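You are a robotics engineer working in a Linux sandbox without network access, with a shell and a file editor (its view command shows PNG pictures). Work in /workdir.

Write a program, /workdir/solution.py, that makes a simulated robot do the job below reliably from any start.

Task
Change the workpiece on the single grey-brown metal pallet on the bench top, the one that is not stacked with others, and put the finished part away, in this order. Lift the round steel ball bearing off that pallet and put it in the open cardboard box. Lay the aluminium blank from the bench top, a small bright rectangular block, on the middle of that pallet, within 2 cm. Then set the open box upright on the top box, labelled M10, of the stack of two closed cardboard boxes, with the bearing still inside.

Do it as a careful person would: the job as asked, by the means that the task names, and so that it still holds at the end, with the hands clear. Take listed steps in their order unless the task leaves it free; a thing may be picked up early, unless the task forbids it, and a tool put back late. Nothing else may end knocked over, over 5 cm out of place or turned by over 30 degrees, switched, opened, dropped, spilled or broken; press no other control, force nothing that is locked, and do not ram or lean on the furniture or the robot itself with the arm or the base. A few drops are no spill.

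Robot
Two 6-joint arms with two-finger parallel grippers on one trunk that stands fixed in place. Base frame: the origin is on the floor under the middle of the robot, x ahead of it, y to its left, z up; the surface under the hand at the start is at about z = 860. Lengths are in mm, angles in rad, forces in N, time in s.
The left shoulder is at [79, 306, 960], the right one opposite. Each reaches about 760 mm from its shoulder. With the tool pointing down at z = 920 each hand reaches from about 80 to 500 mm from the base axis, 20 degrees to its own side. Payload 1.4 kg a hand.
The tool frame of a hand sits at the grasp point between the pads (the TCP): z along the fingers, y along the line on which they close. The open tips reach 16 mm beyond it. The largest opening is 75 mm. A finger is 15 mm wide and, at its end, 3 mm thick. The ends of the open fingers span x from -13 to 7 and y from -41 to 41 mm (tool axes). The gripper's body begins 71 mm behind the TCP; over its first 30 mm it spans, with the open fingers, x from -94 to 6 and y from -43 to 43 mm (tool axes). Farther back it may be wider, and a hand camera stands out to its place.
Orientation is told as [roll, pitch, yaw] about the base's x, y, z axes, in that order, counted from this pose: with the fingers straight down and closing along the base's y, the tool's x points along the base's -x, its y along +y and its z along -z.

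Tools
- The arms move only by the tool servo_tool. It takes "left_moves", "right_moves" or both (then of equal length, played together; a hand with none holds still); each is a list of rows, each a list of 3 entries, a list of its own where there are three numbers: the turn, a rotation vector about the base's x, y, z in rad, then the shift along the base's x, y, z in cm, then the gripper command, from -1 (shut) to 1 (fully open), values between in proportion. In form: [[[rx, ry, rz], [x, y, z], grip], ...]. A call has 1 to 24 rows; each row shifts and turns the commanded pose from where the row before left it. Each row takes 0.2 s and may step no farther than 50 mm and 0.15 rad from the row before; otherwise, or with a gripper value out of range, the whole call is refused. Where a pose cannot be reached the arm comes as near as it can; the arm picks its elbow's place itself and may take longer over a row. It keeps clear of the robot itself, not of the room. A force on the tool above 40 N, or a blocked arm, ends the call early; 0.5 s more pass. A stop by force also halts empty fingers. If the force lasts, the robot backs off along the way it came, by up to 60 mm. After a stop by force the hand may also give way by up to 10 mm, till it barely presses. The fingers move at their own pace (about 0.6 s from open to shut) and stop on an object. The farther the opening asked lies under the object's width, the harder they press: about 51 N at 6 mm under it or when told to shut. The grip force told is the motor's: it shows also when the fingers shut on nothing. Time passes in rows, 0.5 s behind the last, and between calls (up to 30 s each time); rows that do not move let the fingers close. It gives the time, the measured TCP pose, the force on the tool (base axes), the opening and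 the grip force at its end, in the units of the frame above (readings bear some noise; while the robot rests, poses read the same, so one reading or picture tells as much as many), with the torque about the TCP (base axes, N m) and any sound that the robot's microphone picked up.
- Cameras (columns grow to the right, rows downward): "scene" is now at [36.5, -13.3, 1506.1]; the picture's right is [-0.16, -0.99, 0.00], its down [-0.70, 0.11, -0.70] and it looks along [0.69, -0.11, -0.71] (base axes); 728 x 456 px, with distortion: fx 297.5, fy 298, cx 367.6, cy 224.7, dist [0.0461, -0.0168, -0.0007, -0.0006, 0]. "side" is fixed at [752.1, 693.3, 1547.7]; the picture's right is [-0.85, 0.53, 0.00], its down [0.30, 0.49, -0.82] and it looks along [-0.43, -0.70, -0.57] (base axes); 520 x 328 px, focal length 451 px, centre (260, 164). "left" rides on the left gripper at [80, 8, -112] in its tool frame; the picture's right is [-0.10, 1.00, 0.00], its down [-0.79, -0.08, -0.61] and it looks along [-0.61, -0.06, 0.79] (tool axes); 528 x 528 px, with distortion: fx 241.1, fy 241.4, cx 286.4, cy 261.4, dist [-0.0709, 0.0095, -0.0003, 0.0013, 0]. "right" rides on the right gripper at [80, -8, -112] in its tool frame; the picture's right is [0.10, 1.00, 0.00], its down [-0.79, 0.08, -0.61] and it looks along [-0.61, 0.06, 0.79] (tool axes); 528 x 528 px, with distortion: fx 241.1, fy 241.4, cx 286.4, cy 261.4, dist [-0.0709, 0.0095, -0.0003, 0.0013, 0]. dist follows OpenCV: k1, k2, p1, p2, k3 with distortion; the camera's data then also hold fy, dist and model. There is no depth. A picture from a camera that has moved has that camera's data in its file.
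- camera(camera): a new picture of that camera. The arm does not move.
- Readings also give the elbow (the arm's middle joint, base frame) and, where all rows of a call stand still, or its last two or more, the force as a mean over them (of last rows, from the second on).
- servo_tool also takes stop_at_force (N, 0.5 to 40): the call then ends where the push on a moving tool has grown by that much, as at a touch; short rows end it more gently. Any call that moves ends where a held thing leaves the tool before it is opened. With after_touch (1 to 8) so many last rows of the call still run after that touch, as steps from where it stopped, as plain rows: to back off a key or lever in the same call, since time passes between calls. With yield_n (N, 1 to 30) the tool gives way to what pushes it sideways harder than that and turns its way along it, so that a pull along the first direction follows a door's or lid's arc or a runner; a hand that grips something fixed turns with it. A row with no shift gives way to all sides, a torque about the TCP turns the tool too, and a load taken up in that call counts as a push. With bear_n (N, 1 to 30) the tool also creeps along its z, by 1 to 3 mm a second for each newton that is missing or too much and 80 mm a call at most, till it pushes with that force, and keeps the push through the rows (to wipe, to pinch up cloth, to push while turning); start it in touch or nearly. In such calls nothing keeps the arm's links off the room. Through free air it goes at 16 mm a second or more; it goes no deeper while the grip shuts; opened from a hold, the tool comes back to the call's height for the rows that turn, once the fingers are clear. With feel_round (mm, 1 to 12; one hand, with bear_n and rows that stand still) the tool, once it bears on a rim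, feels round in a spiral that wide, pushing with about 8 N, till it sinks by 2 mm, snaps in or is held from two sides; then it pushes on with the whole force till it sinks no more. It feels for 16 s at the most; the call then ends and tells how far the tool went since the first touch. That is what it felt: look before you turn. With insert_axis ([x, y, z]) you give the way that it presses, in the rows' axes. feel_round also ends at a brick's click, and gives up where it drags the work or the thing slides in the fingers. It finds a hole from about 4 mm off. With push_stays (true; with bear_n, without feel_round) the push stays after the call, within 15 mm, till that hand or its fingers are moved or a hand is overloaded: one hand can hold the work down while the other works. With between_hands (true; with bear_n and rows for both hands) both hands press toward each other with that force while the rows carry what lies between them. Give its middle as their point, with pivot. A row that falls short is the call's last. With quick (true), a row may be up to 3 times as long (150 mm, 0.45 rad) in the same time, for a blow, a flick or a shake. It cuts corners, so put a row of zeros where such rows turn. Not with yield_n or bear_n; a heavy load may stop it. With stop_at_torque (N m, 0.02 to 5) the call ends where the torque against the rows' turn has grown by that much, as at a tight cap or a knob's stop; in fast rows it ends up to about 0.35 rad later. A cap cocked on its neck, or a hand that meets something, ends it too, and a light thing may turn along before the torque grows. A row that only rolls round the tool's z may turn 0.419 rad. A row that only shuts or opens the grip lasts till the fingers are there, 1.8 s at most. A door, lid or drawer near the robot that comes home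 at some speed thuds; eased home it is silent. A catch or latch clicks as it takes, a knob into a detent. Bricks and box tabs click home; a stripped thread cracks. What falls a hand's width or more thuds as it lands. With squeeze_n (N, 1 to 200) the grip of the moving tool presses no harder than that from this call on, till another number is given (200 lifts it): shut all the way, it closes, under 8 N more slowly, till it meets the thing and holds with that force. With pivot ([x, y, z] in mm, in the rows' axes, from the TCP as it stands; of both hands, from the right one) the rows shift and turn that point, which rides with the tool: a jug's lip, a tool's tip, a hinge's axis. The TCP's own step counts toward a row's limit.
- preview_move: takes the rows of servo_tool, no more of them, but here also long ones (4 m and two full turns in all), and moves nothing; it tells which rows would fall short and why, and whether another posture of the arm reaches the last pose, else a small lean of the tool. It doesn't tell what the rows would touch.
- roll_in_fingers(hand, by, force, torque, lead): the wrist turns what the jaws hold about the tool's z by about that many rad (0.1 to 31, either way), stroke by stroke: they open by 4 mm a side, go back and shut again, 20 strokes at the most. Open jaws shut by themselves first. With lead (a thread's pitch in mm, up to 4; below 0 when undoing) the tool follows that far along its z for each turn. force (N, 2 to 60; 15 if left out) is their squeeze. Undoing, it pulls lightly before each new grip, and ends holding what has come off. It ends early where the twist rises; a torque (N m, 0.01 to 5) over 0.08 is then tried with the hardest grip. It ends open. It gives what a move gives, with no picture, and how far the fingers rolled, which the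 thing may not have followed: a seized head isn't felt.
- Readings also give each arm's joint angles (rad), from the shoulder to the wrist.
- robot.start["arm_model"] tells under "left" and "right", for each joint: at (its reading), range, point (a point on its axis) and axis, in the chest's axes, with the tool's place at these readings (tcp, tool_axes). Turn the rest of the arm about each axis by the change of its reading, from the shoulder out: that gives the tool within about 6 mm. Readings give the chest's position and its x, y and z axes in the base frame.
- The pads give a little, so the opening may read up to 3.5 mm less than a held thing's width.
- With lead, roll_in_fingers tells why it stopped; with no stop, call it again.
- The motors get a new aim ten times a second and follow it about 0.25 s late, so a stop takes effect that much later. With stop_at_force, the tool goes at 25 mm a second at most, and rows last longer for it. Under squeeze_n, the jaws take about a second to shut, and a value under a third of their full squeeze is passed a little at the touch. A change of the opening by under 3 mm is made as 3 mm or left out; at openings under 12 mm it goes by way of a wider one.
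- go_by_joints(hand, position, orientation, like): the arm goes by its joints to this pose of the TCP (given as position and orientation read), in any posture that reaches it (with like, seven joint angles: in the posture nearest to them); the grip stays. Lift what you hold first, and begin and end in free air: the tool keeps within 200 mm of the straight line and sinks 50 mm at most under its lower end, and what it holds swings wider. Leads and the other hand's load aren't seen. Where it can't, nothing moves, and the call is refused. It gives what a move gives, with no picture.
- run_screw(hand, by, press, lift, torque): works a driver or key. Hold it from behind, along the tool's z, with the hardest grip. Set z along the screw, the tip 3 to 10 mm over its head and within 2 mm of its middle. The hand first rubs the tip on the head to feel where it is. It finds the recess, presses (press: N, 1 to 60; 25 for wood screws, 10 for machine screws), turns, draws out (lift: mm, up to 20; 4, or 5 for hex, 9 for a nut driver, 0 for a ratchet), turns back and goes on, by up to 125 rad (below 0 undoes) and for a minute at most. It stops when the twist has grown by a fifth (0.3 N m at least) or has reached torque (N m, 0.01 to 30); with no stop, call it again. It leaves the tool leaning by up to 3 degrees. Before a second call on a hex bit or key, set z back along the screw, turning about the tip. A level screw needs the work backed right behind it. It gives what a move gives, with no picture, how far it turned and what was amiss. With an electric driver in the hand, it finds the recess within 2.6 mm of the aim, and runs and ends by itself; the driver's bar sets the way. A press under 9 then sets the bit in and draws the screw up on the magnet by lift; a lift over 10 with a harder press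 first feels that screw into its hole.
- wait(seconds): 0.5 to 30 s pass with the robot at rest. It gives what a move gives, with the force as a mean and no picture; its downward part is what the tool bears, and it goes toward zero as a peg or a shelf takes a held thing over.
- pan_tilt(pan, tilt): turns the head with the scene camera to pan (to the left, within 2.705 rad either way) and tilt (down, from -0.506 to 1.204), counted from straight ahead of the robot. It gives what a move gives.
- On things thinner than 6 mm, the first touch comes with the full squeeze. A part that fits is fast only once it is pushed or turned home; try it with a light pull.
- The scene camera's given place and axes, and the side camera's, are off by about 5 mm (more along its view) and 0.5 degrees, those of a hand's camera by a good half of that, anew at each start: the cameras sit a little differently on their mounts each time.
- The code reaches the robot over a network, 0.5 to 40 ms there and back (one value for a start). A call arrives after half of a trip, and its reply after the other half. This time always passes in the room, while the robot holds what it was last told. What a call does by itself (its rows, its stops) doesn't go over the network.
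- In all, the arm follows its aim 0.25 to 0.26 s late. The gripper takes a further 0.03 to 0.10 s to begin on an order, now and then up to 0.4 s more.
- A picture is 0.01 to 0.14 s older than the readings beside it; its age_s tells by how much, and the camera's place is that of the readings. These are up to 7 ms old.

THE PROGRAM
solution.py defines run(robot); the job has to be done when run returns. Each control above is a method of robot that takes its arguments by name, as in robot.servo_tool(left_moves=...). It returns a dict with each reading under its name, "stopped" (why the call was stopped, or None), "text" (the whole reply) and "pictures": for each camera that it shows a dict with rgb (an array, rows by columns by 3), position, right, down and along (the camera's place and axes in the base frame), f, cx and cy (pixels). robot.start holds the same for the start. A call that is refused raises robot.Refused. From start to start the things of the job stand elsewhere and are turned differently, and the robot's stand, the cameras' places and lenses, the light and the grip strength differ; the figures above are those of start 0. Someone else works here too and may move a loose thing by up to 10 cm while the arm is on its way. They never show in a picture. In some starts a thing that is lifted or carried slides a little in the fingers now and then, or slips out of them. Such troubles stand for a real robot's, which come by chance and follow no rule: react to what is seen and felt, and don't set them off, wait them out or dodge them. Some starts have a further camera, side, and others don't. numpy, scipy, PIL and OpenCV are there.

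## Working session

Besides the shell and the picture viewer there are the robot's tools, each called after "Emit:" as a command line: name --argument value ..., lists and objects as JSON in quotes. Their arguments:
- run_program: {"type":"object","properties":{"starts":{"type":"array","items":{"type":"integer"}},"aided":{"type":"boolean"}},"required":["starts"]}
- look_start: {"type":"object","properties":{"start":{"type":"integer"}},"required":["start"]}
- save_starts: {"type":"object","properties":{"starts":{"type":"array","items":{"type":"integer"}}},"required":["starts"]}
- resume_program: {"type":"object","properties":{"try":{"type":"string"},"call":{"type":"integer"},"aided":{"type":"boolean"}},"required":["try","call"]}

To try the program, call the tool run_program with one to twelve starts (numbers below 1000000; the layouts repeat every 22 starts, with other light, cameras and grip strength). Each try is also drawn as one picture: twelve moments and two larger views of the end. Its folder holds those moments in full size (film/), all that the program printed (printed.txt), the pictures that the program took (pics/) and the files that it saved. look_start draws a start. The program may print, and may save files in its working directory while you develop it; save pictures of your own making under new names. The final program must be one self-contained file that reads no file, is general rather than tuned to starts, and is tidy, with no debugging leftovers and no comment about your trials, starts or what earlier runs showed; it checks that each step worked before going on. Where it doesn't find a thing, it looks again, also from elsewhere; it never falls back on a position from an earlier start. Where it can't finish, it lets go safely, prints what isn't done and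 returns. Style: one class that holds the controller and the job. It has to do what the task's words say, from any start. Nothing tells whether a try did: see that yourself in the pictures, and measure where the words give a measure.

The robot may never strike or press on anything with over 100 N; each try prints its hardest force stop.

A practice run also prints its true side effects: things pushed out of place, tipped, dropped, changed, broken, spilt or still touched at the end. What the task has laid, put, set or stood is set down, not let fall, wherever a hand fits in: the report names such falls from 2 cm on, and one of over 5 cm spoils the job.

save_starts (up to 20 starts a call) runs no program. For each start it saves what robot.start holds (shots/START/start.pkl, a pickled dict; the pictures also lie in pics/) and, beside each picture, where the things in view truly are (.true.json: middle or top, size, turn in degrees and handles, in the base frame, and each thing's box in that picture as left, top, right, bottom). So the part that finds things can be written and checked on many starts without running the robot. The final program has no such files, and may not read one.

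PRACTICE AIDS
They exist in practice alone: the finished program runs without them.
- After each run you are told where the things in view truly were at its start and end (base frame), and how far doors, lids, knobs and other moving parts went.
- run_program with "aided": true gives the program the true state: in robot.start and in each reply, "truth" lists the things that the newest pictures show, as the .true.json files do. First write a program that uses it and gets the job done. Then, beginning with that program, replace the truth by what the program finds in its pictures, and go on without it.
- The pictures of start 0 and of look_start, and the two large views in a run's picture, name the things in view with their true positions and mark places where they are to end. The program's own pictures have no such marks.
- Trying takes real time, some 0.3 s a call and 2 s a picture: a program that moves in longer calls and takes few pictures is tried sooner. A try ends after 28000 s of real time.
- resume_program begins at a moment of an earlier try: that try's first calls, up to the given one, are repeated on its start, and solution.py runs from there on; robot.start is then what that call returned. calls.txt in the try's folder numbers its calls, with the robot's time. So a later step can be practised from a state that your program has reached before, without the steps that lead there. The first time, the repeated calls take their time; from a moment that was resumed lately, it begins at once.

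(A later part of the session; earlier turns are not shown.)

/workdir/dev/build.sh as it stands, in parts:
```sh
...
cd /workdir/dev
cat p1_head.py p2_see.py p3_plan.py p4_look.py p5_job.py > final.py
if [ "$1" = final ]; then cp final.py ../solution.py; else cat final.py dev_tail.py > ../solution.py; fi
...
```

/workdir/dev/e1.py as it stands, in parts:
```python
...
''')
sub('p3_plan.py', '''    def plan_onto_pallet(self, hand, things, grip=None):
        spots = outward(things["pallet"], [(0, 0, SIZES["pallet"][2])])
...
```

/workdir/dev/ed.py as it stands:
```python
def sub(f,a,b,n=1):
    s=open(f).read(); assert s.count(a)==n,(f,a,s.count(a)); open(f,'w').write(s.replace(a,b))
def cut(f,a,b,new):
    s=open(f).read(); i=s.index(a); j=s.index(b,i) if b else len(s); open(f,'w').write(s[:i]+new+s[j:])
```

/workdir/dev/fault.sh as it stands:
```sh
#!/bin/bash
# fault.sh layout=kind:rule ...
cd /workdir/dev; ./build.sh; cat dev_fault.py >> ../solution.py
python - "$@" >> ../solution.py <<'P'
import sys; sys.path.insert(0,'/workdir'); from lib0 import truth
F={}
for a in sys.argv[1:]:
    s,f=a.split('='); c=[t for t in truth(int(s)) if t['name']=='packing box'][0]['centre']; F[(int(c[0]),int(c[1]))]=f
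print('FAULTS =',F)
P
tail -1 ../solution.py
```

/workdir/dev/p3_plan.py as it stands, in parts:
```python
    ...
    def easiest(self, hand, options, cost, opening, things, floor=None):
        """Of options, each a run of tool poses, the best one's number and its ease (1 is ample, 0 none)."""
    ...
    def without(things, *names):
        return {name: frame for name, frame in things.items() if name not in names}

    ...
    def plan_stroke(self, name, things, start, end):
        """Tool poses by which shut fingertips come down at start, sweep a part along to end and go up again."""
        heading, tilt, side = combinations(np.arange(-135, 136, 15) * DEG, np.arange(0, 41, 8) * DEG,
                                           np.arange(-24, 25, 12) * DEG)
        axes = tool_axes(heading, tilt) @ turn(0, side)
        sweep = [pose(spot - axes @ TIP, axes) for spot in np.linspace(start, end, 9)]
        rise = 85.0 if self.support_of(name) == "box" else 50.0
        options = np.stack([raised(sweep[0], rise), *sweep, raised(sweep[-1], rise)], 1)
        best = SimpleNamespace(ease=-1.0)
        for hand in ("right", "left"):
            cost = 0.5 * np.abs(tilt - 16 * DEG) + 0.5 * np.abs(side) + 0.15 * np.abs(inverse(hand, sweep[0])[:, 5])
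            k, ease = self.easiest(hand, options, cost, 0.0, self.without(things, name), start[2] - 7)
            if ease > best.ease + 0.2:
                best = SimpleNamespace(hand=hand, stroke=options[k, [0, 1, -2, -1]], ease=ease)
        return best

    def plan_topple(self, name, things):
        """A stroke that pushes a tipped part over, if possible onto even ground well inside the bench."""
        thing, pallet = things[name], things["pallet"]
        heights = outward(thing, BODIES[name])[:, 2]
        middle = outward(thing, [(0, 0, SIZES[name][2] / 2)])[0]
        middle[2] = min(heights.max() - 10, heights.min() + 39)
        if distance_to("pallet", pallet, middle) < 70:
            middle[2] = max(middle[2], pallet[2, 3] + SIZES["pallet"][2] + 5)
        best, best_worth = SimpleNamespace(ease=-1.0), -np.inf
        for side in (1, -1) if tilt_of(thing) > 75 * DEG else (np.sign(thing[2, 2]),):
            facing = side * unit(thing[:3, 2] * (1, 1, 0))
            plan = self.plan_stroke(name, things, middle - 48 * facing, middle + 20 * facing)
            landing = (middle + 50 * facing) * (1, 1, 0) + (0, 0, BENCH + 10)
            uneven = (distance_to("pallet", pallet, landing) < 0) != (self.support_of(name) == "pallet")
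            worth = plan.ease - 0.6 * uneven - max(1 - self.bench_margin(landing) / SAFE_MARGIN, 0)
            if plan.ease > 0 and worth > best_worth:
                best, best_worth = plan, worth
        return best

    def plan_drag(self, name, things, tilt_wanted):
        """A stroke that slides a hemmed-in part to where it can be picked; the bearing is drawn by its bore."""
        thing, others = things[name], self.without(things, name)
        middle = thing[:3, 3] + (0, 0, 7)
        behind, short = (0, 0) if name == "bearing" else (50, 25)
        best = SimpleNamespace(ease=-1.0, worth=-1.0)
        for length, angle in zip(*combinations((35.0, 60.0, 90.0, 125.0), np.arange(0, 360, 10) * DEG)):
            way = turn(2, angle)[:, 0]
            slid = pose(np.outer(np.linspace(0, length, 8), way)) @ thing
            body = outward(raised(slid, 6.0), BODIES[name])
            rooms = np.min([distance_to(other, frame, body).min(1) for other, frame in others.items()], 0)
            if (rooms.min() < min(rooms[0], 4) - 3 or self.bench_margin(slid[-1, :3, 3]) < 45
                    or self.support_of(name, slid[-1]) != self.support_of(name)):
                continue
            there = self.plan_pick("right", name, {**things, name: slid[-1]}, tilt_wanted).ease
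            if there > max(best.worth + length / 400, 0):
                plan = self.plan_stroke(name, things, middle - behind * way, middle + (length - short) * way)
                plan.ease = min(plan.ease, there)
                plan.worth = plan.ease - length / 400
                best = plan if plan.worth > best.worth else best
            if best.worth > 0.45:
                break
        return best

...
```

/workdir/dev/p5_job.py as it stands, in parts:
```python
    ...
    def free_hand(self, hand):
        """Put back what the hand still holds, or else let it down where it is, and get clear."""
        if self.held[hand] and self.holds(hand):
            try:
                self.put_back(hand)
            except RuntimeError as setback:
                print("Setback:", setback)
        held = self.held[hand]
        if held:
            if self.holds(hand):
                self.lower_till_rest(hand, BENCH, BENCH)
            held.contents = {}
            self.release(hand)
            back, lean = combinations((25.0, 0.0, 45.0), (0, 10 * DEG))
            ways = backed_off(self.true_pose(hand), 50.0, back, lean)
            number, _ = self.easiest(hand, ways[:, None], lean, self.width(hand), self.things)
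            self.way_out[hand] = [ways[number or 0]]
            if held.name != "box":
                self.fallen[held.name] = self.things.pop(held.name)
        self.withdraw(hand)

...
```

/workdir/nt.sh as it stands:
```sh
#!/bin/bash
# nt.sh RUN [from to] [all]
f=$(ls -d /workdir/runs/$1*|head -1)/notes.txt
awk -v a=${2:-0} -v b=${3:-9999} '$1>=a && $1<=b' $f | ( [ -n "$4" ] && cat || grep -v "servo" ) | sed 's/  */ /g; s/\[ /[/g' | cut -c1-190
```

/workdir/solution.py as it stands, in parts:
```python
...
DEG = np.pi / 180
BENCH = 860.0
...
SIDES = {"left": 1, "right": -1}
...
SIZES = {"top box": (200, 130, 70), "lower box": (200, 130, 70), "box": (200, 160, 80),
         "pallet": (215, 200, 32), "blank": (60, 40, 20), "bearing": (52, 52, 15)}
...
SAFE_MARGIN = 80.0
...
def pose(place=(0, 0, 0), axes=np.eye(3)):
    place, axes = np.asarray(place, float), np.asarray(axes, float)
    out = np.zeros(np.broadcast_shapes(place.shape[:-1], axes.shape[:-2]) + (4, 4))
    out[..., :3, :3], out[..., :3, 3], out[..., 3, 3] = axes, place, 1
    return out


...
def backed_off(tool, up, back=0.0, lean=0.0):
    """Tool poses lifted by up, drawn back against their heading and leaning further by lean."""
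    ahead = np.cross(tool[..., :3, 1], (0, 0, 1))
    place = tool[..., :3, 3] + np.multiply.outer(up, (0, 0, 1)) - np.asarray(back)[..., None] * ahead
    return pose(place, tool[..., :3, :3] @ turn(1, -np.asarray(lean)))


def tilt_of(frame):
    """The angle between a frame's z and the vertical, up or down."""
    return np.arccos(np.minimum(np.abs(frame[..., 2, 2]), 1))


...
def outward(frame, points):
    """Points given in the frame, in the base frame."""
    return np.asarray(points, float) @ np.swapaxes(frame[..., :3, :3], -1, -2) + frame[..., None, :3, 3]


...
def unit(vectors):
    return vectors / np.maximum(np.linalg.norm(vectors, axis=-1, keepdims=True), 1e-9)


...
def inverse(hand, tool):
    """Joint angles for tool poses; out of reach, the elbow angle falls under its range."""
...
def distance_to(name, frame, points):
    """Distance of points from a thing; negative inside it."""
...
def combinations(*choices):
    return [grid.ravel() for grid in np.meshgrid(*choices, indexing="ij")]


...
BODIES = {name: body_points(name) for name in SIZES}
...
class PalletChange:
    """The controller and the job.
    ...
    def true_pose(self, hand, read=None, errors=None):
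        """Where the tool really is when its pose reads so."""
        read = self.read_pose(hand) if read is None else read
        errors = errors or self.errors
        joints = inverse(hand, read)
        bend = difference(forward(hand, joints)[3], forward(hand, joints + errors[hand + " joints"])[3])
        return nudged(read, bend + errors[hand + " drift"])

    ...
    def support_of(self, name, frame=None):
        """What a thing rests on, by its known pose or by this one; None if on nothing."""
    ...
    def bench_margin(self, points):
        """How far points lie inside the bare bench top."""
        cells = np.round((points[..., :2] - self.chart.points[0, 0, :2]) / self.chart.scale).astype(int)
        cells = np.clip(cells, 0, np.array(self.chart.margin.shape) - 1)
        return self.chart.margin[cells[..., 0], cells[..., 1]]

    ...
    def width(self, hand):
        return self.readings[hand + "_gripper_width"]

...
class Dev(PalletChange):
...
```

View /workdir/v/a.png

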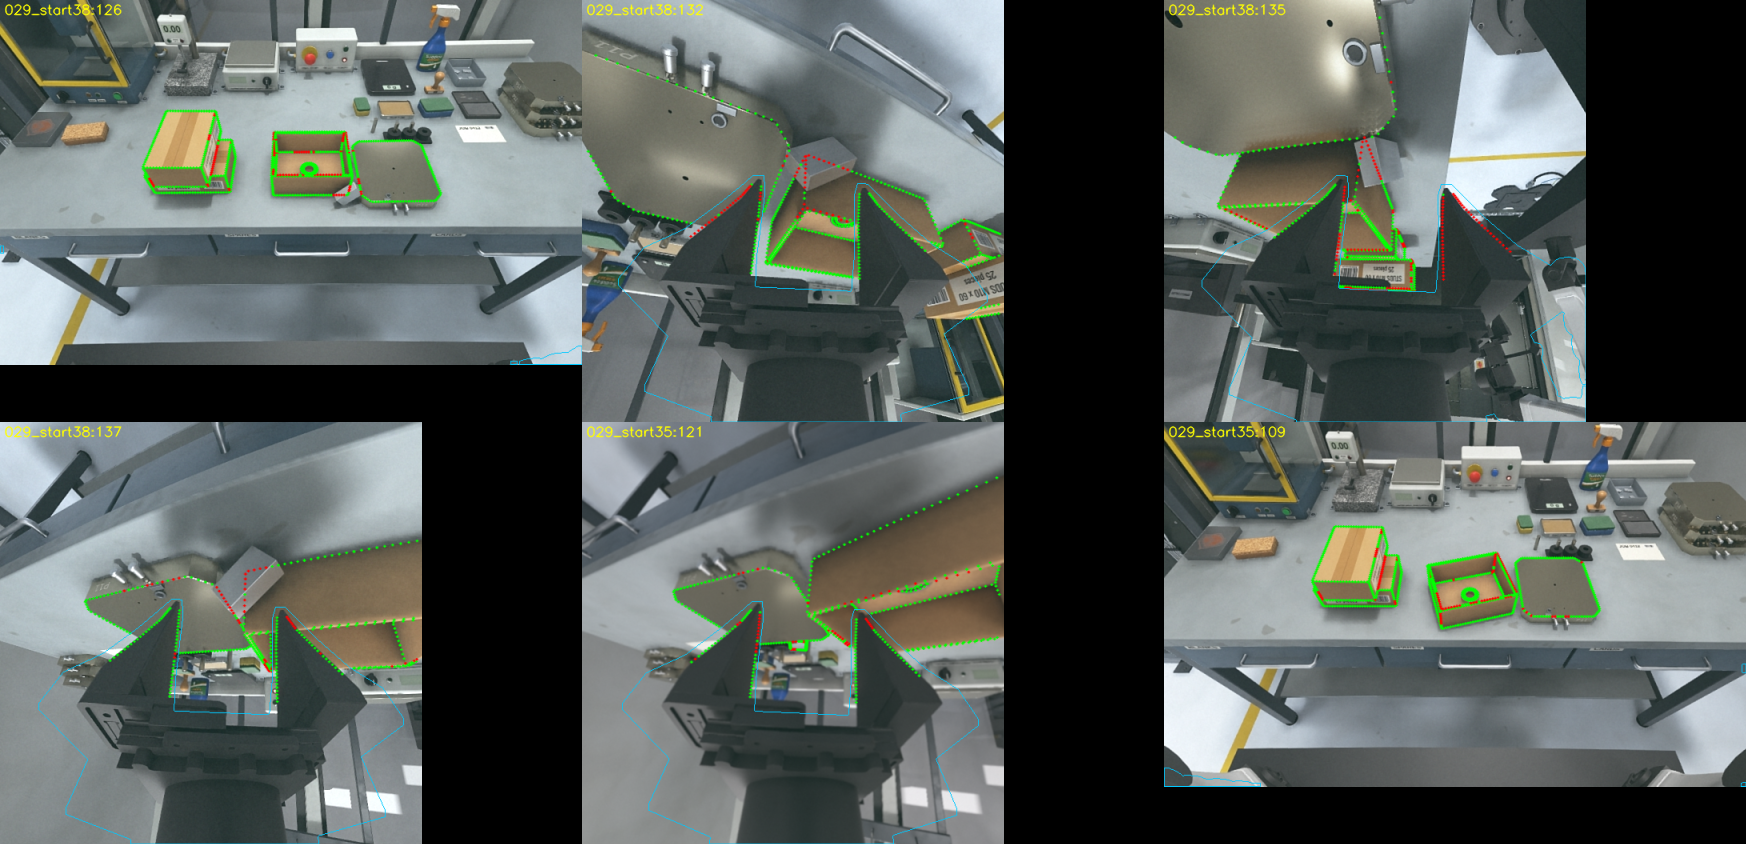

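```bash
cd /workdir/dev; ../nt.sh 029_start23 112 200 | cut -c1-200; ../nt.sh 029_start23 200 225 all | cut -c1-170; python t_fall.py 029_start23 | grep blank
```

```text
112 197.2 SETBACK the right hand was stopped: its fingers are empty
112 197.2 RELEASE right
115 205.1 WORK 15
117 206.1 look scene ('top box', 'box', 'pallet', 'blank', 'bearing') MISS ['blank'] | top 0.88/530 box 0.80/935 pal 0.80/330 bea 0.97/97 low 0.94/295 ; bla 0.48/133 ; bla 0.43/129 | 4.4s
119 211.9 look scene ('blank',) MISS ['blank'] | top 0.92/589 box 0.80/1016 pal 0.81/315 bea 0.98/106 low 0.94/356 ; bla 0.49/109 ; bla 0.48/110 ; bla 0.59/107 | 4.1s
121 217.6 look scene ('blank',) MISS ['blank'] | top 0.85/467 box 0.79/995 pal 0.79/413 bea 0.98/104 low 0.91/276 ; bla 0.46/152 | 4.2s
123 226.9 look right ('blank',) MISS ['blank'] | fin 0.94/412 bla 0.50/152 ; fin 0.94/412 bla 0.60/383 ; fin 0.94/412 bla 0.62/394 ; fin 0.94/412 bla 0.72/273 | 14.9s
126 247.6 look right ('blank',) | 12 fits ; fin 0.79/414 top 0.82/149 box 0.84/1217 pal 0.90/562 low 0.93/102 bla 0.98/183 | bla[-7 40 -12] tilt 70/68 16.6s
127 269.2 MOVE_BOX bench
130 304.9 look left ('box',) | fin 0.87/420 box 0.88/1670 pal 0.64/135 bea 0.93/256 bla 0.25/129 ; fin 0.87/420 box 0.88/1632 pal 0.71/135 bea 0.93/256 | box[2 -1 1] bla[-7 40 -12] tilt 70/6
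132 307.2 look left ('box',) | fin 0.88/421 box 0.89/1698 pal 0.81/135 bea 0.93/266 bla 0.18/140 ; fin 0.88/421 box 0.89/1695 pal 0.81/135 bea 0.93/266 | box[2 -1 1] bla[-7 40 -12] tilt 70/6
137 311.6 look left ('box',) | fin 0.81/164 box 0.96/1038 ; fin 0.72/184 box 0.85/1052 | box[2 -1 1] bla[-7 40 -12] tilt 70/68 0.3s
140 313.4 look left ('box',) | fin 0.82/204 box 0.90/1165 bla 0.98/25 | box[2 -2 1] bla[-7 43 -14] tilt 71/68 0.2s
140 313.4 GRASP left box 4.0
144 316.7 look left () | fin 0.68/268 box 0.85/1146 ; fin 0.69/265 box 0.85/1144 ; fin 0.68/268 box 0.85/1146 | box[2 -3 1] 0.8s
145 316.7 look scene () | box 0.85/529 ; box 0.86/526 ; top 0.86/130 box 0.85/529 pal 0.80/413 low 0.84/49 | box[2 -2 1] 0.3s
149 325.0 look left () | fin 0.75/231 box 0.82/1226 ; fin 0.74/231 box 0.82/1222 ; fin 0.75/231 top 1.00/54 box 0.82/1223 pal 0.94/349 | box[4 0 3] 1.0s
150 325.0 look scene () | box 0.65/244 ; box 0.65/251 ; top 0.80/242 box 0.64/246 pal 0.86/414 low 0.63/41 | box[2 -1 1] 0.2s
150 325.0 SET_DOWN left 860.0
157 331.4 RELEASE left
160 334.3 look left ('box',) | fin 0.96/421 top 0.92/211 box 0.94/1632 pal 0.91/377 low 0.82/113 bea 0.94/259 bla 0.05/105 ; fin 0.96/421 top 0.92/211 box 0.93/1632 pal 0.91/377 low 0.83/113
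161 334.3 look left ('bearing', 'blank') | fin 0.96/421 top 0.93/210 box 0.91/1657 pal 0.90/377 low 0.84/113 bea 0.94/259 bla 0.37/168 ; fin 0.96/421 top 0.93/210 box 0.91/1642 pal 0.91/377 
162 352.7 WORK 14
164 354.0 look scene ('top box', 'box', 'pallet', 'blank', 'bearing') | top 0.86/531 box 0.81/1007 pal 0.85/330 low 0.95/296 bea 0.96/104 bla 0.84/139 | 0.4s
164 354.0 PICK blank
167 371.2 look right ('blank',) | fin 0.81/415 top 0.84/95 box 0.71/624 pal 0.92/577 bla 0.98/142 | bla[2 -1 0] 1.0s
169 373.1 look right ('blank',) | fin 0.84/414 top 0.82/85 box 0.83/599 pal 0.91/586 bla 0.98/145 | bla[2 -1 0] 0.2s
174 376.9 look right ('blank',) | fin 0.90/414 box 0.99/112 pal 0.95/595 bla 0.99/143 | bla[2 0 0] 0.2s
179 380.5 look right ('blank',) | fin 0.93/384 box 1.00/118 pal 0.96/497 bla 0.96/154 | bla[3 0 0] 0.2s
179 380.5 GRASP right blank 60
182 385.6 SETBACK the right hand was stopped: stopped in row 6 (right hand): the held thing left the tool; the commanded pose is now the measured one
182 385.6 RELEASE right
185 393.3 WORK 13
187 394.4 look scene ('top box', 'box', 'pallet', 'blank', 'bearing') | top 0.87/530 box 0.80/1008 pal 0.86/330 low 0.95/296 bea 0.96/104 ; bla 0.84/140 ; top 0.87/530 box 0.80/1008 pal 0.86
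187 394.4 PICK blank
190 404.8 look right ('blank',) | fin 0.89/414 top 0.89/81 box 0.84/630 pal 0.91/618 bla 0.98/143 | bla[3 0 0] 0.8s
192 406.4 look right ('blank',) | fin 0.88/415 top 0.06/54 box 0.84/616 pal 0.92/620 bla 0.99/146 ; fin 0.88/415 box 0.84/616 pal 0.92/620 bla 0.98/146 | bla[2 0 0] 0.2s
197 410.2 look right ('blank',) | fin 0.91/415 box 1.00/115 pal 0.95/601 bla 0.98/159 | bla[3 0 0] 0.2s
200 413.2 servo r 1 ask [0.4 0.1 -3.3] got [0.4 -0.4 -4.2] at [508. -102.4 879.9] tilt 12 F [-11.8 -6. -2.8] w 74.7 
201 413.2 look right ('blank',) | fin 0.91/390 box 1.00/114 pal 0.96/494 bla 0.97/166 | bla[2 0 0] 0.2s
201 413.2 GRASP right blank 60
202 414.9 servo r 1 ask [0. 0. 0.] got [0.1 0.5 0.3] at [508.6 -102.5 880.6] tilt 12 F [-3.5 -1.7 -0.3] w 59.5 
204 418.8 servo r 6 ask [0.4 -9.7 71.1] got [-0.1 -8.2 68.9] at [508.4 -110.7 949.5] tilt 20 F [3.7 0.4 0.9] w 0.0 
204 418.8 SETBACK the right hand was stopped: stopped in row 6 (right hand): the held thing left the tool; the commanded pose is now the measured one
204 418.8 RELEASE right
205 420.1 servo r 1 ask [0. 0. 0.] got [-0.9 -0. -4.3] at [507.5 -110.7 945.2] tilt 20 F [5.5 1.2 1. ] w 74.7 
206 421.1 servo r 5 ask [2.3 -25.2 50. ] got [14.1 -0.1 21.9] at [521.6 -110.8 967.1] tilt 21 F [-10.1 -3.1 -4.5] w 74.7 
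207 421.8 servo r 4 ask [-11.7 -25. 27.3] got [-4.6 -4.4 -9. ] at [517. -115.2 958.1] tilt 20 F [-4.1 -0.7 -3.3] w 74.7 
208 422.6 servo r 4 ask [-7.2 -20.6 36.7] got [0.2 -1.8 3.6] at [517.2 -117. 961.7] tilt 20 F [7.6 2. 0.6] w 74.7 
209 423.4 servo r 4 ask [-7.4 -18.8 33.1] got [-1.2 -1.8 4.3] at [516. -118.7 965.9] tilt 20 F [-9.5 -2.1 -6.3] w 74.7 
209 423.4 OFF 34 [-6.6 -16.9 29.3] margin -0.25
210 428.4 servo r 22 ask [-303.8 -382.9 112.6] got [-316.9 -378.7 114.3] at [199.1 -497.4 1080.3] tilt 19 F [1.7 -2. 3.2] w 74.7 
210 428.4 WORK 11
212 429.4 look scene ('top box', 'box', 'pallet', 'blank', 'bearing') | top 0.87/531 box 0.82/1008 pal 0.87/330 low 0.95/296 bea 0.96/104 ; bla 0.90/141 ; top 0.87/531 bo
212 429.4 PICK blank
213 434.6 servo r 1 ask [0. 0. 0.] got [-0.1 0. 0. ] at [198.9 -497.4 1080.4] tilt 19 F [2. -0.5 0. ] w 74.7 
214 439.6 servo r 22 ask [299.8 410.6 -129.1] got [301. 397.7 -124.4] at [499.9 -99.7 956. ] tilt 16 F [-14.3 -5.8 -5. ] w 74.7 
215 439.6 look right ('blank',) | fin 0.94/412 box 0.81/565 pal 0.97/563 bla 0.93/290 | bla[3 -1 0] 0.9s
216 441.3 servo r 1 ask [1.7 -0.3 -5.8] got [1.1 0.9 -3.4] at [500.4 -98.2 952.8] tilt 16 F [5.2 2.3 3.3] w 74.7 
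217 442.0 servo r 1 ask [0.6 -1.2 -2.3] got [-0.4 0.1 -4.5] at [500. -98.1 948.3] tilt 16 F [3.1 1. 2.8] w 74.7 
218 442.7 servo r 1 ask [1. -1.3 2.3] got [0.6 -0.7 2.6] at [500.6 -98.8 950.8] tilt 16 F [-6.9 -2.4 -2.7] w 74.7 
219 442.7 look right ('blank',) | fin 0.94/413 box 0.80/550 pal 0.97/602 bla 0.94/291 | bla[3 -1 0] 0.2s
220 444.3 servo r 4 ask [1.9 4.2 -35.7] got [2.5 2.1 -34.4] at [502.9 -96.6 916.3] tilt 13 F [-5.6 -4.4 -0.4] w 74.7 
221 445.0 servo r 1 ask [-0.6 1.9 -0.8] got [-1.3 1. -3.1] at [501.6 -95.7 913.2] tilt 12 F [-10.4 -5.7 -2.9] w 74.7 
222 445.8 servo r 1 ask [0.7 0.9 2.4] got [1.2 1.3 2.6] at [502.9 -94.4 915.8] tilt 12 F [6.6 2.8 1.8] w 74.7 
223 445.8 look right ('blank',) | fin 0.93/413 box 0.92/202 pal 0.95/641 bla 0.96/316 | bla[3 -1 0] 0.2s
224 447.1 servo r 3 ask [-0.1 6.2 -35.3] got [-0. 6.9 -31.3] at [503.8 -89.2 884.2] tilt 8 F [-1.3 -1. 0.4] w 74.7 
225 448.0 servo r 1 ask [-0. -0.9 -3.5] got [1.3 -1.3 -5.4] at [505.1 -90.5 878.8] tilt 8 F [-8.9 -4.5 -1.3] w 74.7 
   blank 6:[391 69 870] 108:[403 57 942] 112:FALL tcp[470 -92 1011] 117:[495 -107 908] 149:[510 -97 870] 182:FALL tcp[508 -102 924] 204:FALL tcp[506 -103 950] 212:[502 -85 870] 233:[497 -90 939] 235:[514 -216 935] 240:[515 -222 936] 249:[519 -219 902]
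```

```bash
cd /workdir/dev; python - <<'E'
from ed import *
cut('p3_plan.py','    def plan_topple','    def plan_drag','''    def plan_topple(self, name, things):
        """A stroke that pushes a tipped part over onto even ground; the low blank slides unless the stroke climbs."""
        thing, pallet = things[name], things["pallet"]
        heights = outward(thing, BODIES[name])[:, 2]
        middle = outward(thing, [(0, 0, SIZES[name][2] / 2)])[0]
        middle[2] = min(heights.max() - 10, heights.min() + 39)
        if distance_to("pallet", pallet, middle) < 70:
            middle[2] = max(middle[2], pallet[2, 3] + SIZES["pallet"][2] + 5)
        sides = (1, -1) if tilt_of(thing) > 75 * DEG else (np.sign(thing[2, 2]),)
        best, best_worth = SimpleNamespace(ease=-1.0), -np.inf
        for side, climbs in zip(*combinations(sides, {"blank": (True, False)}.get(name, (False,)))):
            facing = side * unit(thing[:3, 2] * (1, 1, 0))
            start, end = middle - 48 * facing, middle + 20 * facing
            if climbs:
                start[2], end[2] = heights.min() + 10, heights.min() + 58
            plan = self.plan_stroke(name, things, start, end)
            landing = (middle + 50 * facing) * (1, 1, 0) + (0, 0, BENCH + 10)
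            uneven = (distance_to("pallet", pallet, landing) < 0) != (self.support_of(name) == "pallet")
            worth = plan.ease + 0.5 * climbs - uneven - max(1 - self.bench_margin(landing) / SAFE_MARGIN, 0)
            if plan.ease > 0 and worth > best_worth:
                best, best_worth = plan, worth
        return best

''')
sub('p5_job.py','''            back, lean = combinations((25.0, 0.0, 45.0), (0, 10 * DEG))
            ways = backed_off(self.true_pose(hand), 50.0, back, lean)
            number, _ = self.easiest(hand, ways[:, None], lean, self.width(hand), self.things)
''','''            up, back, lean = combinations((50.0, 25.0), (25.0, 0.0, 45.0), np.array([0, 10, 20]) * DEG)
            ways = backed_off(self.true_pose(hand), up, back, lean)
            number, _ = self.easiest(hand, ways[:, None], lean - up / 50, self.width(hand), self.things)
''')
open('dev_fault.py','a').write('''
PRESET = {}
_run = PalletChange.run


def preset_run(s):
    s.fallen.update({n: pose(p) for n, p in PRESET.items()})
    s.fault = None if PRESET else getattr(s, 'fault', None)
    if not PRESET: del s.fault
    _run(s)


Dev.run = preset_run
''')
E
./fault.sh; echo "PRESET={'blank':(529,-135,900)}" >> ../solution.py; sed -n 129,134p ../runs/029_start36/calls.txt
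```

```text
1858 ../solution.py
FAULTS = {}
129 332.6 s servo_tool
130 332.6 s camera
131 338.9 s servo_tool
132 339.9 s pan_tilt
133 339.9 s camera
134 344.0 s servo_tool
```

Emit:
resume_program --try "029_start36" --call 133 --aided true

```text
start 36: the program ran to its end; ended at 922 s after 225 calls; force stops 0; side effects: none; picture: runs/030_start36/film.png
truly, at the start (base frame, mm): ball bearing middle [570.0, -270.0, 899.0], turned 0.0 degrees; packing box middle [677.0, -8.0, 900.0], turned -158.0 degrees; aluminium blank middle [494.0, -93.0, 870.0], turned 18.0 degrees; pallet middle [561.0, -270.0, 876.0], turned 0.0 degrees; stud box middle [580.0, 270.0, 965.0], turned 0.0 degrees; stud box middle [580.0, 270.0, 895.0], turned 90.0 degrees; dowel pin middle [720.0, -305.0, 895.0], turned 0.0 degrees; dowel pin middle [720.0, -350.0, 895.0], turned 0.0 degrees; dowel block middle [720.0, -350.0, 875.0], turned -90.0 degrees; dowel pin middle [750.0, -250.0, 887.0], turned 0.0 degrees; middle bench drawer middle [583.0, -50.0, 711.0], slid to 0.0 (shut 0.0, open 380.0); left bench drawer middle [583.0, 503.0, 711.0], slid to 0.0 (shut 0.0, open 380.0); right bench drawer middle [583.0, -603.0, 711.0], slid to 0.0 (shut 0.0, open 380.0); job card middle [740.0, -580.0, 860.0], turned -90.0 degrees
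truly, at the end (base frame, mm): ball bearing middle [590.0, 258.0, 1011.0], turned 89.0 degrees; packing box middle [580.0, 270.0, 1040.0], turned 0.0 degrees; aluminium blank middle [569.0, -271.0, 902.0], turned 3.0 degrees; pallet middle [561.0, -270.0, 876.0], turned 0.0 degrees; stud box middle [580.0, 270.0, 965.0], turned 0.0 degrees
truly, parts that move: middle bench drawer slides from 0 (shut) to 380 (open) mm: 0 at the start, 0 to 0 on the way, 0 at the end; left bench drawer slides from 0 (shut) to 380 (open) mm: 0 at the start, 0 to 0 on the way, 0 at the end; right bench drawer slides from 0 (shut) to 380 (open) mm: 0 at the start, 0 to 0 on the way, 0 at the end; heater switch turns from 0 (shut) to 90 (open) degrees: 0 at the start, 0 to 0 on the way, 0 at the end; bench scale tare button slides from 0 (shut) to 2 (open) mm: -0 at the start, -0 to -0 on the way, -0 at the end; gauge lifting handle slides from 0 (shut) to 42 (open) mm: -0 at the start, -0 to -0 on the way, -0 at the end
The job is done.
```

```bash
cd /workdir/dev; python t_health.py 030 | cut -c1-120; python t_fall.py 030 | grep blank; ../nt.sh 030 | grep -v look | sed 's/ [0-9]*\.[0-9] / /' | tr '\n' ';' | cut -c1-1200; echo; grep -A16 PUSH ../runs/030*/notes.txt | grep "servo . 6\|servo . 7\|servo . 8" | sed 's/  */ /g' | cut -c1-140
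```

```text
030_start36 >b>>>kT F17 4 look scene MISS ['blank']; 6 look scene MISS ['blank']; 8 look scene MISS ['blank']; 10 look r
   blank 4:[529 -135 880] 35:[532 -107 880] 95:[533 -124 880] 128:[540 -130 870] 145:[475 -94 870] 171:[504 -93 937] 174:[568 -269 937] 186:[569 -271 902]
 2 WORK 19; 13 GAUGE left; 16 GAUGE right; 19 PUSH blank; 33 WORK 18; 43 MOVE_BOX bench; 54 GRASP left box 4.0; 64 SET_DOWN left 860.0; 71 RELEASE left; 76 WORK 17; 78 PUSH blank; 93 WORK 16;111 PUSH blank;126 WORK 15;128 PUSH blank;143 WORK 14;145 PICK blank;166 GRASP right blank 40;171 LAY pallet;174 SET_DOWN right 892.0076772332347;183 RELEASE right;187 WORK 13;189 MOVE_BOX top box;194 GRASP left box 4.0;209 SET_DOWN left 1000.3304111694473;218 RELEASE left;223 WORK 12;

 31 460.4 servo r 6 ask [11.8 65.7 -0.3] got [10.9 62.2 -5.4] at [ 531.1 -122.4 907.8] tilt 32 F [-5.9 -3.1 -1.3] w 0.0 
 91 600.6 servo r 8 ask [ 9.1 -66.9 51.7] got [ 5.6 -67.4 41.2] at [ 530.4 -131.1 922.4] tilt 39 F [-3.1 -0.7 -1.1] w 0.0 
 92 602.3 servo r 6 ask [ 3.5 -0.1 60.5] got [ 4.9 -1.1 62.5] at [ 535.3 -132.2 984.9] tilt 40 F [-0.8 -0.5 -2.5] w 0.0 
124 757.9 servo r 7 ask [ 32.1 -58.4 51.1] got [ 30.4 -57.6 50.7] at [ 542.5 -143.5 933.3] tilt 32 F [-7.4 -1.7 -2.8] w 0.0 
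140 808.9 servo r 8 ask [-74.1 41.1 0.9] got [-66.2 38.8 0.4] at [ 517.5 -111.4 881. ] tilt 40 F [ 1.2 -0.5 1.7] w 0.0 
```

```bash
cd /workdir/dev; python - <<'E'
from ed import *
cut('p3_plan.py','''        best = SimpleNamespace(ease=-1.0)
        for hand in ("right", "left"):''','    def plan_topple','''        overhang = np.maximum(axes[:, :, 2] @ unit((start - end) * (1, 1, 0)), 0)
        best = SimpleNamespace(ease=-1.0, worth=-np.inf)
        for hand in SIDES:
            cost = (0.5 * np.abs(tilt - 16 * DEG) + 0.5 * np.abs(side) + overhang
                    + 0.15 * np.abs(inverse(hand, sweep[0])[:, 5]))
            k, ease = self.easiest(hand, options, cost, 0.0, self.without(things, name), start[2] - 7)
            if k is not None and ease - cost[k] > best.worth:
                best = SimpleNamespace(hand=hand, stroke=options[k, [0, 1, -2, -1]], ease=ease, worth=ease - cost[k])
        return best

''')
sub('p3_plan.py','''        best, best_worth = SimpleNamespace(ease=-1.0), -np.inf
        for side, climbs''','''        plans = []
        for side, climbs''')
cut('p3_plan.py','''            plan = self.plan_stroke(name, things, start, end)
            landing''','    def plan_drag','''            landing = (middle + 50 * facing) * (1, 1, 0) + (0, 0, BENCH + 10)
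            uneven = (distance_to("pallet", pallet, landing) < 0) != (self.support_of(name) == "pallet")
            plans.append(self.plan_stroke(name, things, start, end))
            plans[-1].worth += 0.7 * climbs - uneven - max(1 - self.bench_margin(landing) / SAFE_MARGIN, 0)
        return max(plans, key=lambda plan: plan.worth)

''')
E
./fault.sh; echo "PRESET={'blank':(532,-46,900)}" >> ../solution.py; sed -n 312,317p ../runs/029_start36/calls.txt
```

```text
1858 ../solution.py
FAULTS = {}
312 766.1 s camera
313 766.9 s camera
314 772.1 s servo_tool
315 773.3 s pan_tilt
316 773.3 s camera
317 775.5 s servo_tool
```

Emit:
resume_program --try "029_start36" --call 316 --aided true

```text
start 36: the program ran to its end; ended at 1040 s after 134 calls; force stops 0; side effects: none; picture: runs/031_start36/film.png
truly, at the start (base frame, mm): ball bearing middle [570.0, -270.0, 899.0], turned 0.0 degrees; packing box middle [677.0, -8.0, 900.0], turned -158.0 degrees; aluminium blank middle [494.0, -93.0, 870.0], turned 18.0 degrees; pallet middle [561.0, -270.0, 876.0], turned 0.0 degrees; stud box middle [580.0, 270.0, 965.0], turned 0.0 degrees; stud box middle [580.0, 270.0, 895.0], turned 90.0 degrees; dowel pin middle [720.0, -305.0, 895.0], turned 0.0 degrees; dowel pin middle [720.0, -350.0, 895.0], turned 0.0 degrees; dowel block middle [720.0, -350.0, 875.0], turned -90.0 degrees; dowel pin middle [750.0, -250.0, 887.0], turned 0.0 degrees; middle bench drawer middle [583.0, -50.0, 711.0], slid to 0.0 (shut 0.0, open 380.0); left bench drawer middle [583.0, 503.0, 711.0], slid to 0.0 (shut 0.0, open 380.0); right bench drawer middle [583.0, -603.0, 711.0], slid to 0.0 (shut 0.0, open 380.0); job card middle [740.0, -580.0, 860.0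], turned -90.0 degrees
truly, at the end (base frame, mm): 
truly, parts that move: middle bench drawer slides from 0 (shut) to 380 (open) mm: 0 at the start, 0 to 0 on the way, 0 at the end; left bench drawer slides from 0 (shut) to 380 (open) mm: 0 at the start, 0 to 0 on the way, 0 at the end; right bench drawer slides from 0 (shut) to 380 (open) mm: 0 at the start, 0 to 0 on the way, 0 at the end; heater switch turns from 0 (shut) to 90 (open) degrees: 0 at the start, 0 to 0 on the way, 0 at the end
The job is done.
```

```bash
cd /workdir/dev; python t_health.py 031 | cut -c1-320; python t_fall.py 031; ../nt.sh 031 | grep -v look | sed 's/ [0-9]*\.[0-9] / /' | tr '\n' ';' | cut -c1-1200; echo; grep -A16 PUSH ../runs/031*/notes.txt | grep "servo . 6\|servo . 7\|servo . 8" | sed 's/  */ /g' | cut -c1-140; tail -5 ../runs/031*/notes.txt | cut -c1-200
```

```text
031_start36 >>kT F14 4 look scene MISS ['blank']; 6 look scene MISS ['blank']; 8 look scene MISS ['blank']; 34 look scene MISS ['blank']; 36 look scene MISS ['blank']; 38 look scene MISS ['blank']; 58 bla tilt 0/180; 60 bla tilt 0/180; 62 bla tilt 0/180; 67 bla tilt 0/180; 70 bla tilt 0/180; 74 bla tilt 1/179; 77 bla t
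/workdir/runs/031_start36
   bearing 4:[667 51 871]b(15,-4)
   blank 4:[532 -46 880] 55:[528 -17 870] 74:[528 -17 940] 77:[568 -265 938] 80:[568 -272 935]
 2 WORK 19; 12 GAUGE left; 15 GAUGE right; 18 PUSH blank; 32 WORK 18; 42 PUSH blank; 53 WORK 17; 55 PICK blank; 70 GRASP right blank 40; 74 LAY pallet; 80 SET_DOWN right 892.153890930696; 89 RELEASE right; 94 WORK 16; 96 MOVE_BOX top box;106 GRASP left box 4.0;120 SET_DOWN left 1000.6813592707825;127 RELEASE left;132 WORK 15;

 30 871.3 servo r 7 ask [-7.9 67.1 48.6] got [-8.4 64.5 44.1] at [529.5 -34. 927.5] tilt 40 F [-6.5 -4.7 -1.8] w 0.0 
 51 932.2 servo r 7 ask [-10.9 65.6 47.8] got [-12.2 64.4 44.8] at [527.9 -29.4 929.4] tilt 40 F [-5. -4.1 -1.8] w 0.0 
130 1032.7 look left ('box',)  | fin 0.87/409 box 0.91/1678 low 0.99/108 |  0.5s
131 1032.7 look left ('bearing',) MISS ['bearing'] | fin 0.88/410 box 0.90/1680 low 1.00/108 |  0.5s
132 1038.8    servo l 22 ask [-334.5  158.9  -39.5] got [-335.6  144.3  -22.1] at [ 209.1  490.  1085.3] tilt 21 F [ 0.  -0.6 -0.9] w 43.9 
132 1038.8 WORK 15
134 1039.8 look scene ('top box', 'box', 'pallet', 'blank', 'bearing')  | top 0.77/225 box 0.82/868 pal 0.91/264 low 0.89/246 bla 0.75/116 ; bea 0.98/87 ; top 0.77/225 box 0.82/868 pal 0.91/264 low 0.
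```

View /workdir/runs/031_start36/film.png

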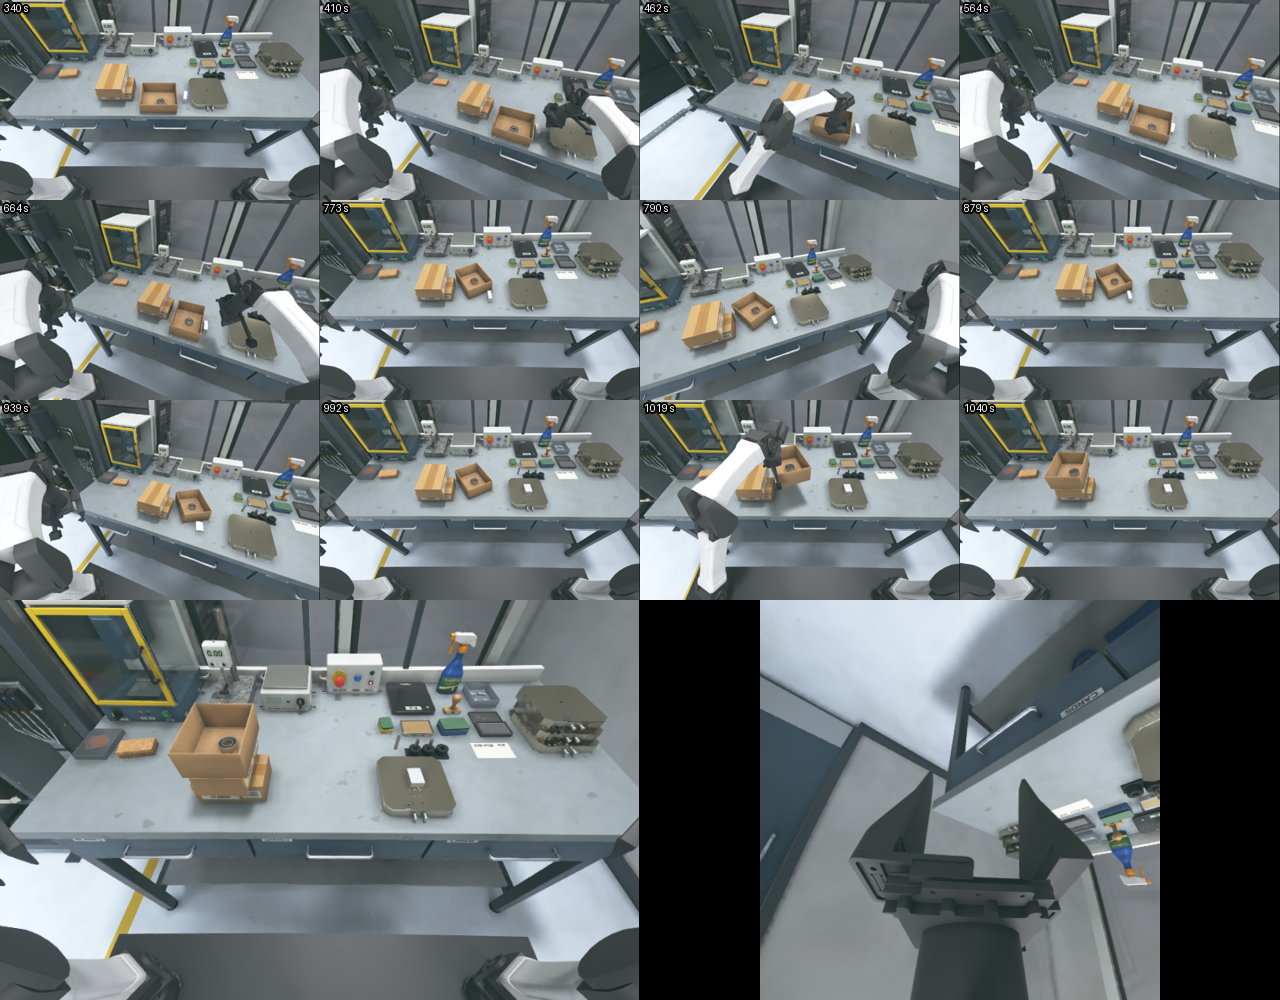

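```bash
cd /workdir/dev && ls -la && cat build.sh && cat fault.sh && wc -l p*_*.py
```

```text
total 112724
drwxr-xr-x 8 agent agent      4096 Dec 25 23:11 .
drwxr-xr-x 8 agent agent      4096 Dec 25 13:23 ..
-rw-r--r-- 1 agent agent     78169 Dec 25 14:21 alt1.py
drwxr-xr-x 2 agent agent      4096 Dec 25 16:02 bak1
drwxr-xr-x 2 agent agent      4096 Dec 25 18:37 bak2
drwxr-xr-x 2 agent agent      4096 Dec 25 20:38 bak3
drwxr-xr-x 2 agent agent      4096 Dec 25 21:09 bak4
drwxr-xr-x 2 agent agent      4096 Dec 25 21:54 bak5
drwxr-xr-x 2 agent agent      4096 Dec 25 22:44 bak6
-rw-r--r-- 1 agent agent      2962 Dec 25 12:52 base.py
-rwxr-xr-x 1 agent agent       289 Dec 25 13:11 build.sh
-rw-r--r-- 1 agent agent      1232 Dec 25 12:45 cal0.py
-rw-r--r-- 1 agent agent 114788564 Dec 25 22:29 carries.pkl
-rw-r--r-- 1 agent agent      1192 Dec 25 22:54 d1.txt
-rw-r--r-- 1 agent agent       958 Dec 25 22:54 d2.txt
-rw-r--r-- 1 agent agent      3202 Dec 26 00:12 dev_fault.py
-rw-r--r-- 1 agent agent      4428 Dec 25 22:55 dev_tail.py
-rw-r--r-- 1 agent agent       575 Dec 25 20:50 e1.py
-rw-r--r-- 1 agent agent       239 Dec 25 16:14 ed.py
-rw-r--r-- 1 agent agent      2353 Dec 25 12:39 ex1.py
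-rw-r--r-- 1 agent agent      1117 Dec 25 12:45 ex2.py
-rw-r--r-- 1 agent agent      1113 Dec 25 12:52 ex3.py
-rw-r--r-- 1 agent agent      1709 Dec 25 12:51 f0.py
-rwxr-xr-x 1 agent agent       405 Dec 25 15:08 fault.sh
-rw-r--r-- 1 agent agent     93603 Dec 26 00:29 final.py
-rw-r--r-- 1 agent agent      5432 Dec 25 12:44 fit0.py
-rw-r--r-- 1 agent agent      1573 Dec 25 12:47 g0.py
-rw-r--r-- 1 agent agent     76571 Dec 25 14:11 old1.py
-rw-r--r-- 1 agent agent     14816 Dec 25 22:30 p1_head.py
-rw-r--r-- 1 agent agent     24048 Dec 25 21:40 p2_see.py
-rw-r--r-- 1 agent agent     25250 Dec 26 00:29 p3_plan.py
-rw-r--r-- 1 agent agent     15631 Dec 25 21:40 p4_look.py
-rw-r--r-- 1 agent agent     13858 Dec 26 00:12 p5_job.py
-rw-r--r-- 1 agent agent       729 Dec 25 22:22 pm.py
-rw-r--r-- 1 agent agent      1834 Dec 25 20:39 rp.py
-rw-r--r-- 1 agent agent      1217 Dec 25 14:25 t_all.py
-rw-r--r-- 1 agent agent      1561 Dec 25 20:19 t_astray.py
-rw-r--r-- 1 agent agent       678 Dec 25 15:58 t_c2.py
-rw-r--r-- 1 agent agent       881 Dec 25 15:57 t_c28.py
-rw-r--r-- 1 agent agent       809 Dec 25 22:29 t_carry.py
-rw-r--r-- 1 agent agent      1031 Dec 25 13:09 t_chart.py
-rw-r--r-- 1 agent agent      1960 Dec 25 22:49 t_drag.py
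-rw-r--r-- 1 agent agent       540 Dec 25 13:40 t_e.py
-rw-r--r-- 1 agent agent       869 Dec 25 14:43 t_end.py
-rw-r--r-- 1 agent agent      1335 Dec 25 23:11 t_fall.py
-rw-r--r-- 1 agent agent      1377 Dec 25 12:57 t_find.py
-rw-r--r-- 1 agent agent      1157 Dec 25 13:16 t_fric.py
-rw-r--r-- 1 agent agent      1082 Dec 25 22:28 t_gap.py
-rw-r--r-- 1 agent agent      2343 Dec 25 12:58 t_hand.py
-rw-r--r-- 1 agent agent      1626 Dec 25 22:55 t_health.py
-rw-r--r-- 1 agent agent       954 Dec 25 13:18 t_hold.py
-rw-r--r-- 1 agent agent      2433 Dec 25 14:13 t_hold2.py
-rw-r--r-- 1 agent agent       391 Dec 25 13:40 t_j.py
-rw-r--r-- 1 agent agent       886 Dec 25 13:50 t_lay.py
-rw-r--r-- 1 agent agent      1213 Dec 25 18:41 t_lift.py
-rw-r--r-- 1 agent agent      1092 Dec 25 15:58 t_low.py
-rw-r--r-- 1 agent agent      1285 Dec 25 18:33 t_low2.py
-rw-r--r-- 1 agent agent       905 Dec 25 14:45 t_moved.py
-rw-r--r-- 1 agent agent      1415 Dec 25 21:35 t_open.py
-rw-r--r-- 1 agent agent       612 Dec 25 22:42 t_phase.py
-rw-r--r-- 1 agent agent      1760 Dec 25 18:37 t_plan.py
-rw-r--r-- 1 agent agent       543 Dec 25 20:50 t_rel.py
-rw-r--r-- 1 agent agent       684 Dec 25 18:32 t_repick.py
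-rw-r--r-- 1 agent agent       710 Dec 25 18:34 t_repick2.py
-rw-r--r-- 1 agent agent      1380 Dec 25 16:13 t_ring.py
-rw-r--r-- 1 agent agent       591 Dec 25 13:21 t_s.py
-rw-r--r-- 1 agent agent       773 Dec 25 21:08 t_sb.py
-rw-r--r-- 1 agent agent      1550 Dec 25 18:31 t_slip.py
-rw-r--r-- 1 agent agent       604 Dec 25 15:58 t_st.py
-rw-r--r-- 1 agent agent       859 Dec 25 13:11 t_survey.py
-rw-r--r-- 1 agent agent      1438 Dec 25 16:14 t_tip.py
-rw-r--r-- 1 agent agent      1833 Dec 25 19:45 t_tipb.py
-rw-r--r-- 1 agent agent       980 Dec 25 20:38 t_unused.py
-rw-r--r-- 1 agent agent      1228 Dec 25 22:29 t_way.py
-rw-r--r-- 1 agent agent      2384 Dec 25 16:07 t_worth.py
-rw-r--r-- 1 agent agent      1353 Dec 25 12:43 vis0.py
#!/bin/bash
cd /workdir/dev
cat p1_head.py p2_see.py p3_plan.py p4_look.py p5_job.py > final.py
if [ "$1" = final ]; then cp final.py ../solution.py; else cat final.py dev_tail.py > ../solution.py; fi
python -c "import ast;ast.parse(open('../solution.py').read())" && wc -l ../solution.py
#!/bin/bash
# fault.sh layout=kind:rule ...
cd /workdir/dev; ./build.sh; cat dev_fault.py >> ../solution.py
python - "$@" >> ../solution.py <<'P'
import sys; sys.path.insert(0,'/workdir'); from lib0 import truth
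F={}
for a in sys.argv[1:]:
    s,f=a.split('='); c=[t for t in truth(int(s)) if t['name']=='packing box'][0]['centre']; F[(int(c[0]),int(c[1]))]=f
print('FAULTS =',F)
P
tail -1 ../solution.py
  357 p1_head.py
  404 p2_see.py
  413 p3_plan.py
  296 p4_look.py
  281 p5_job.py
 1751 total
```

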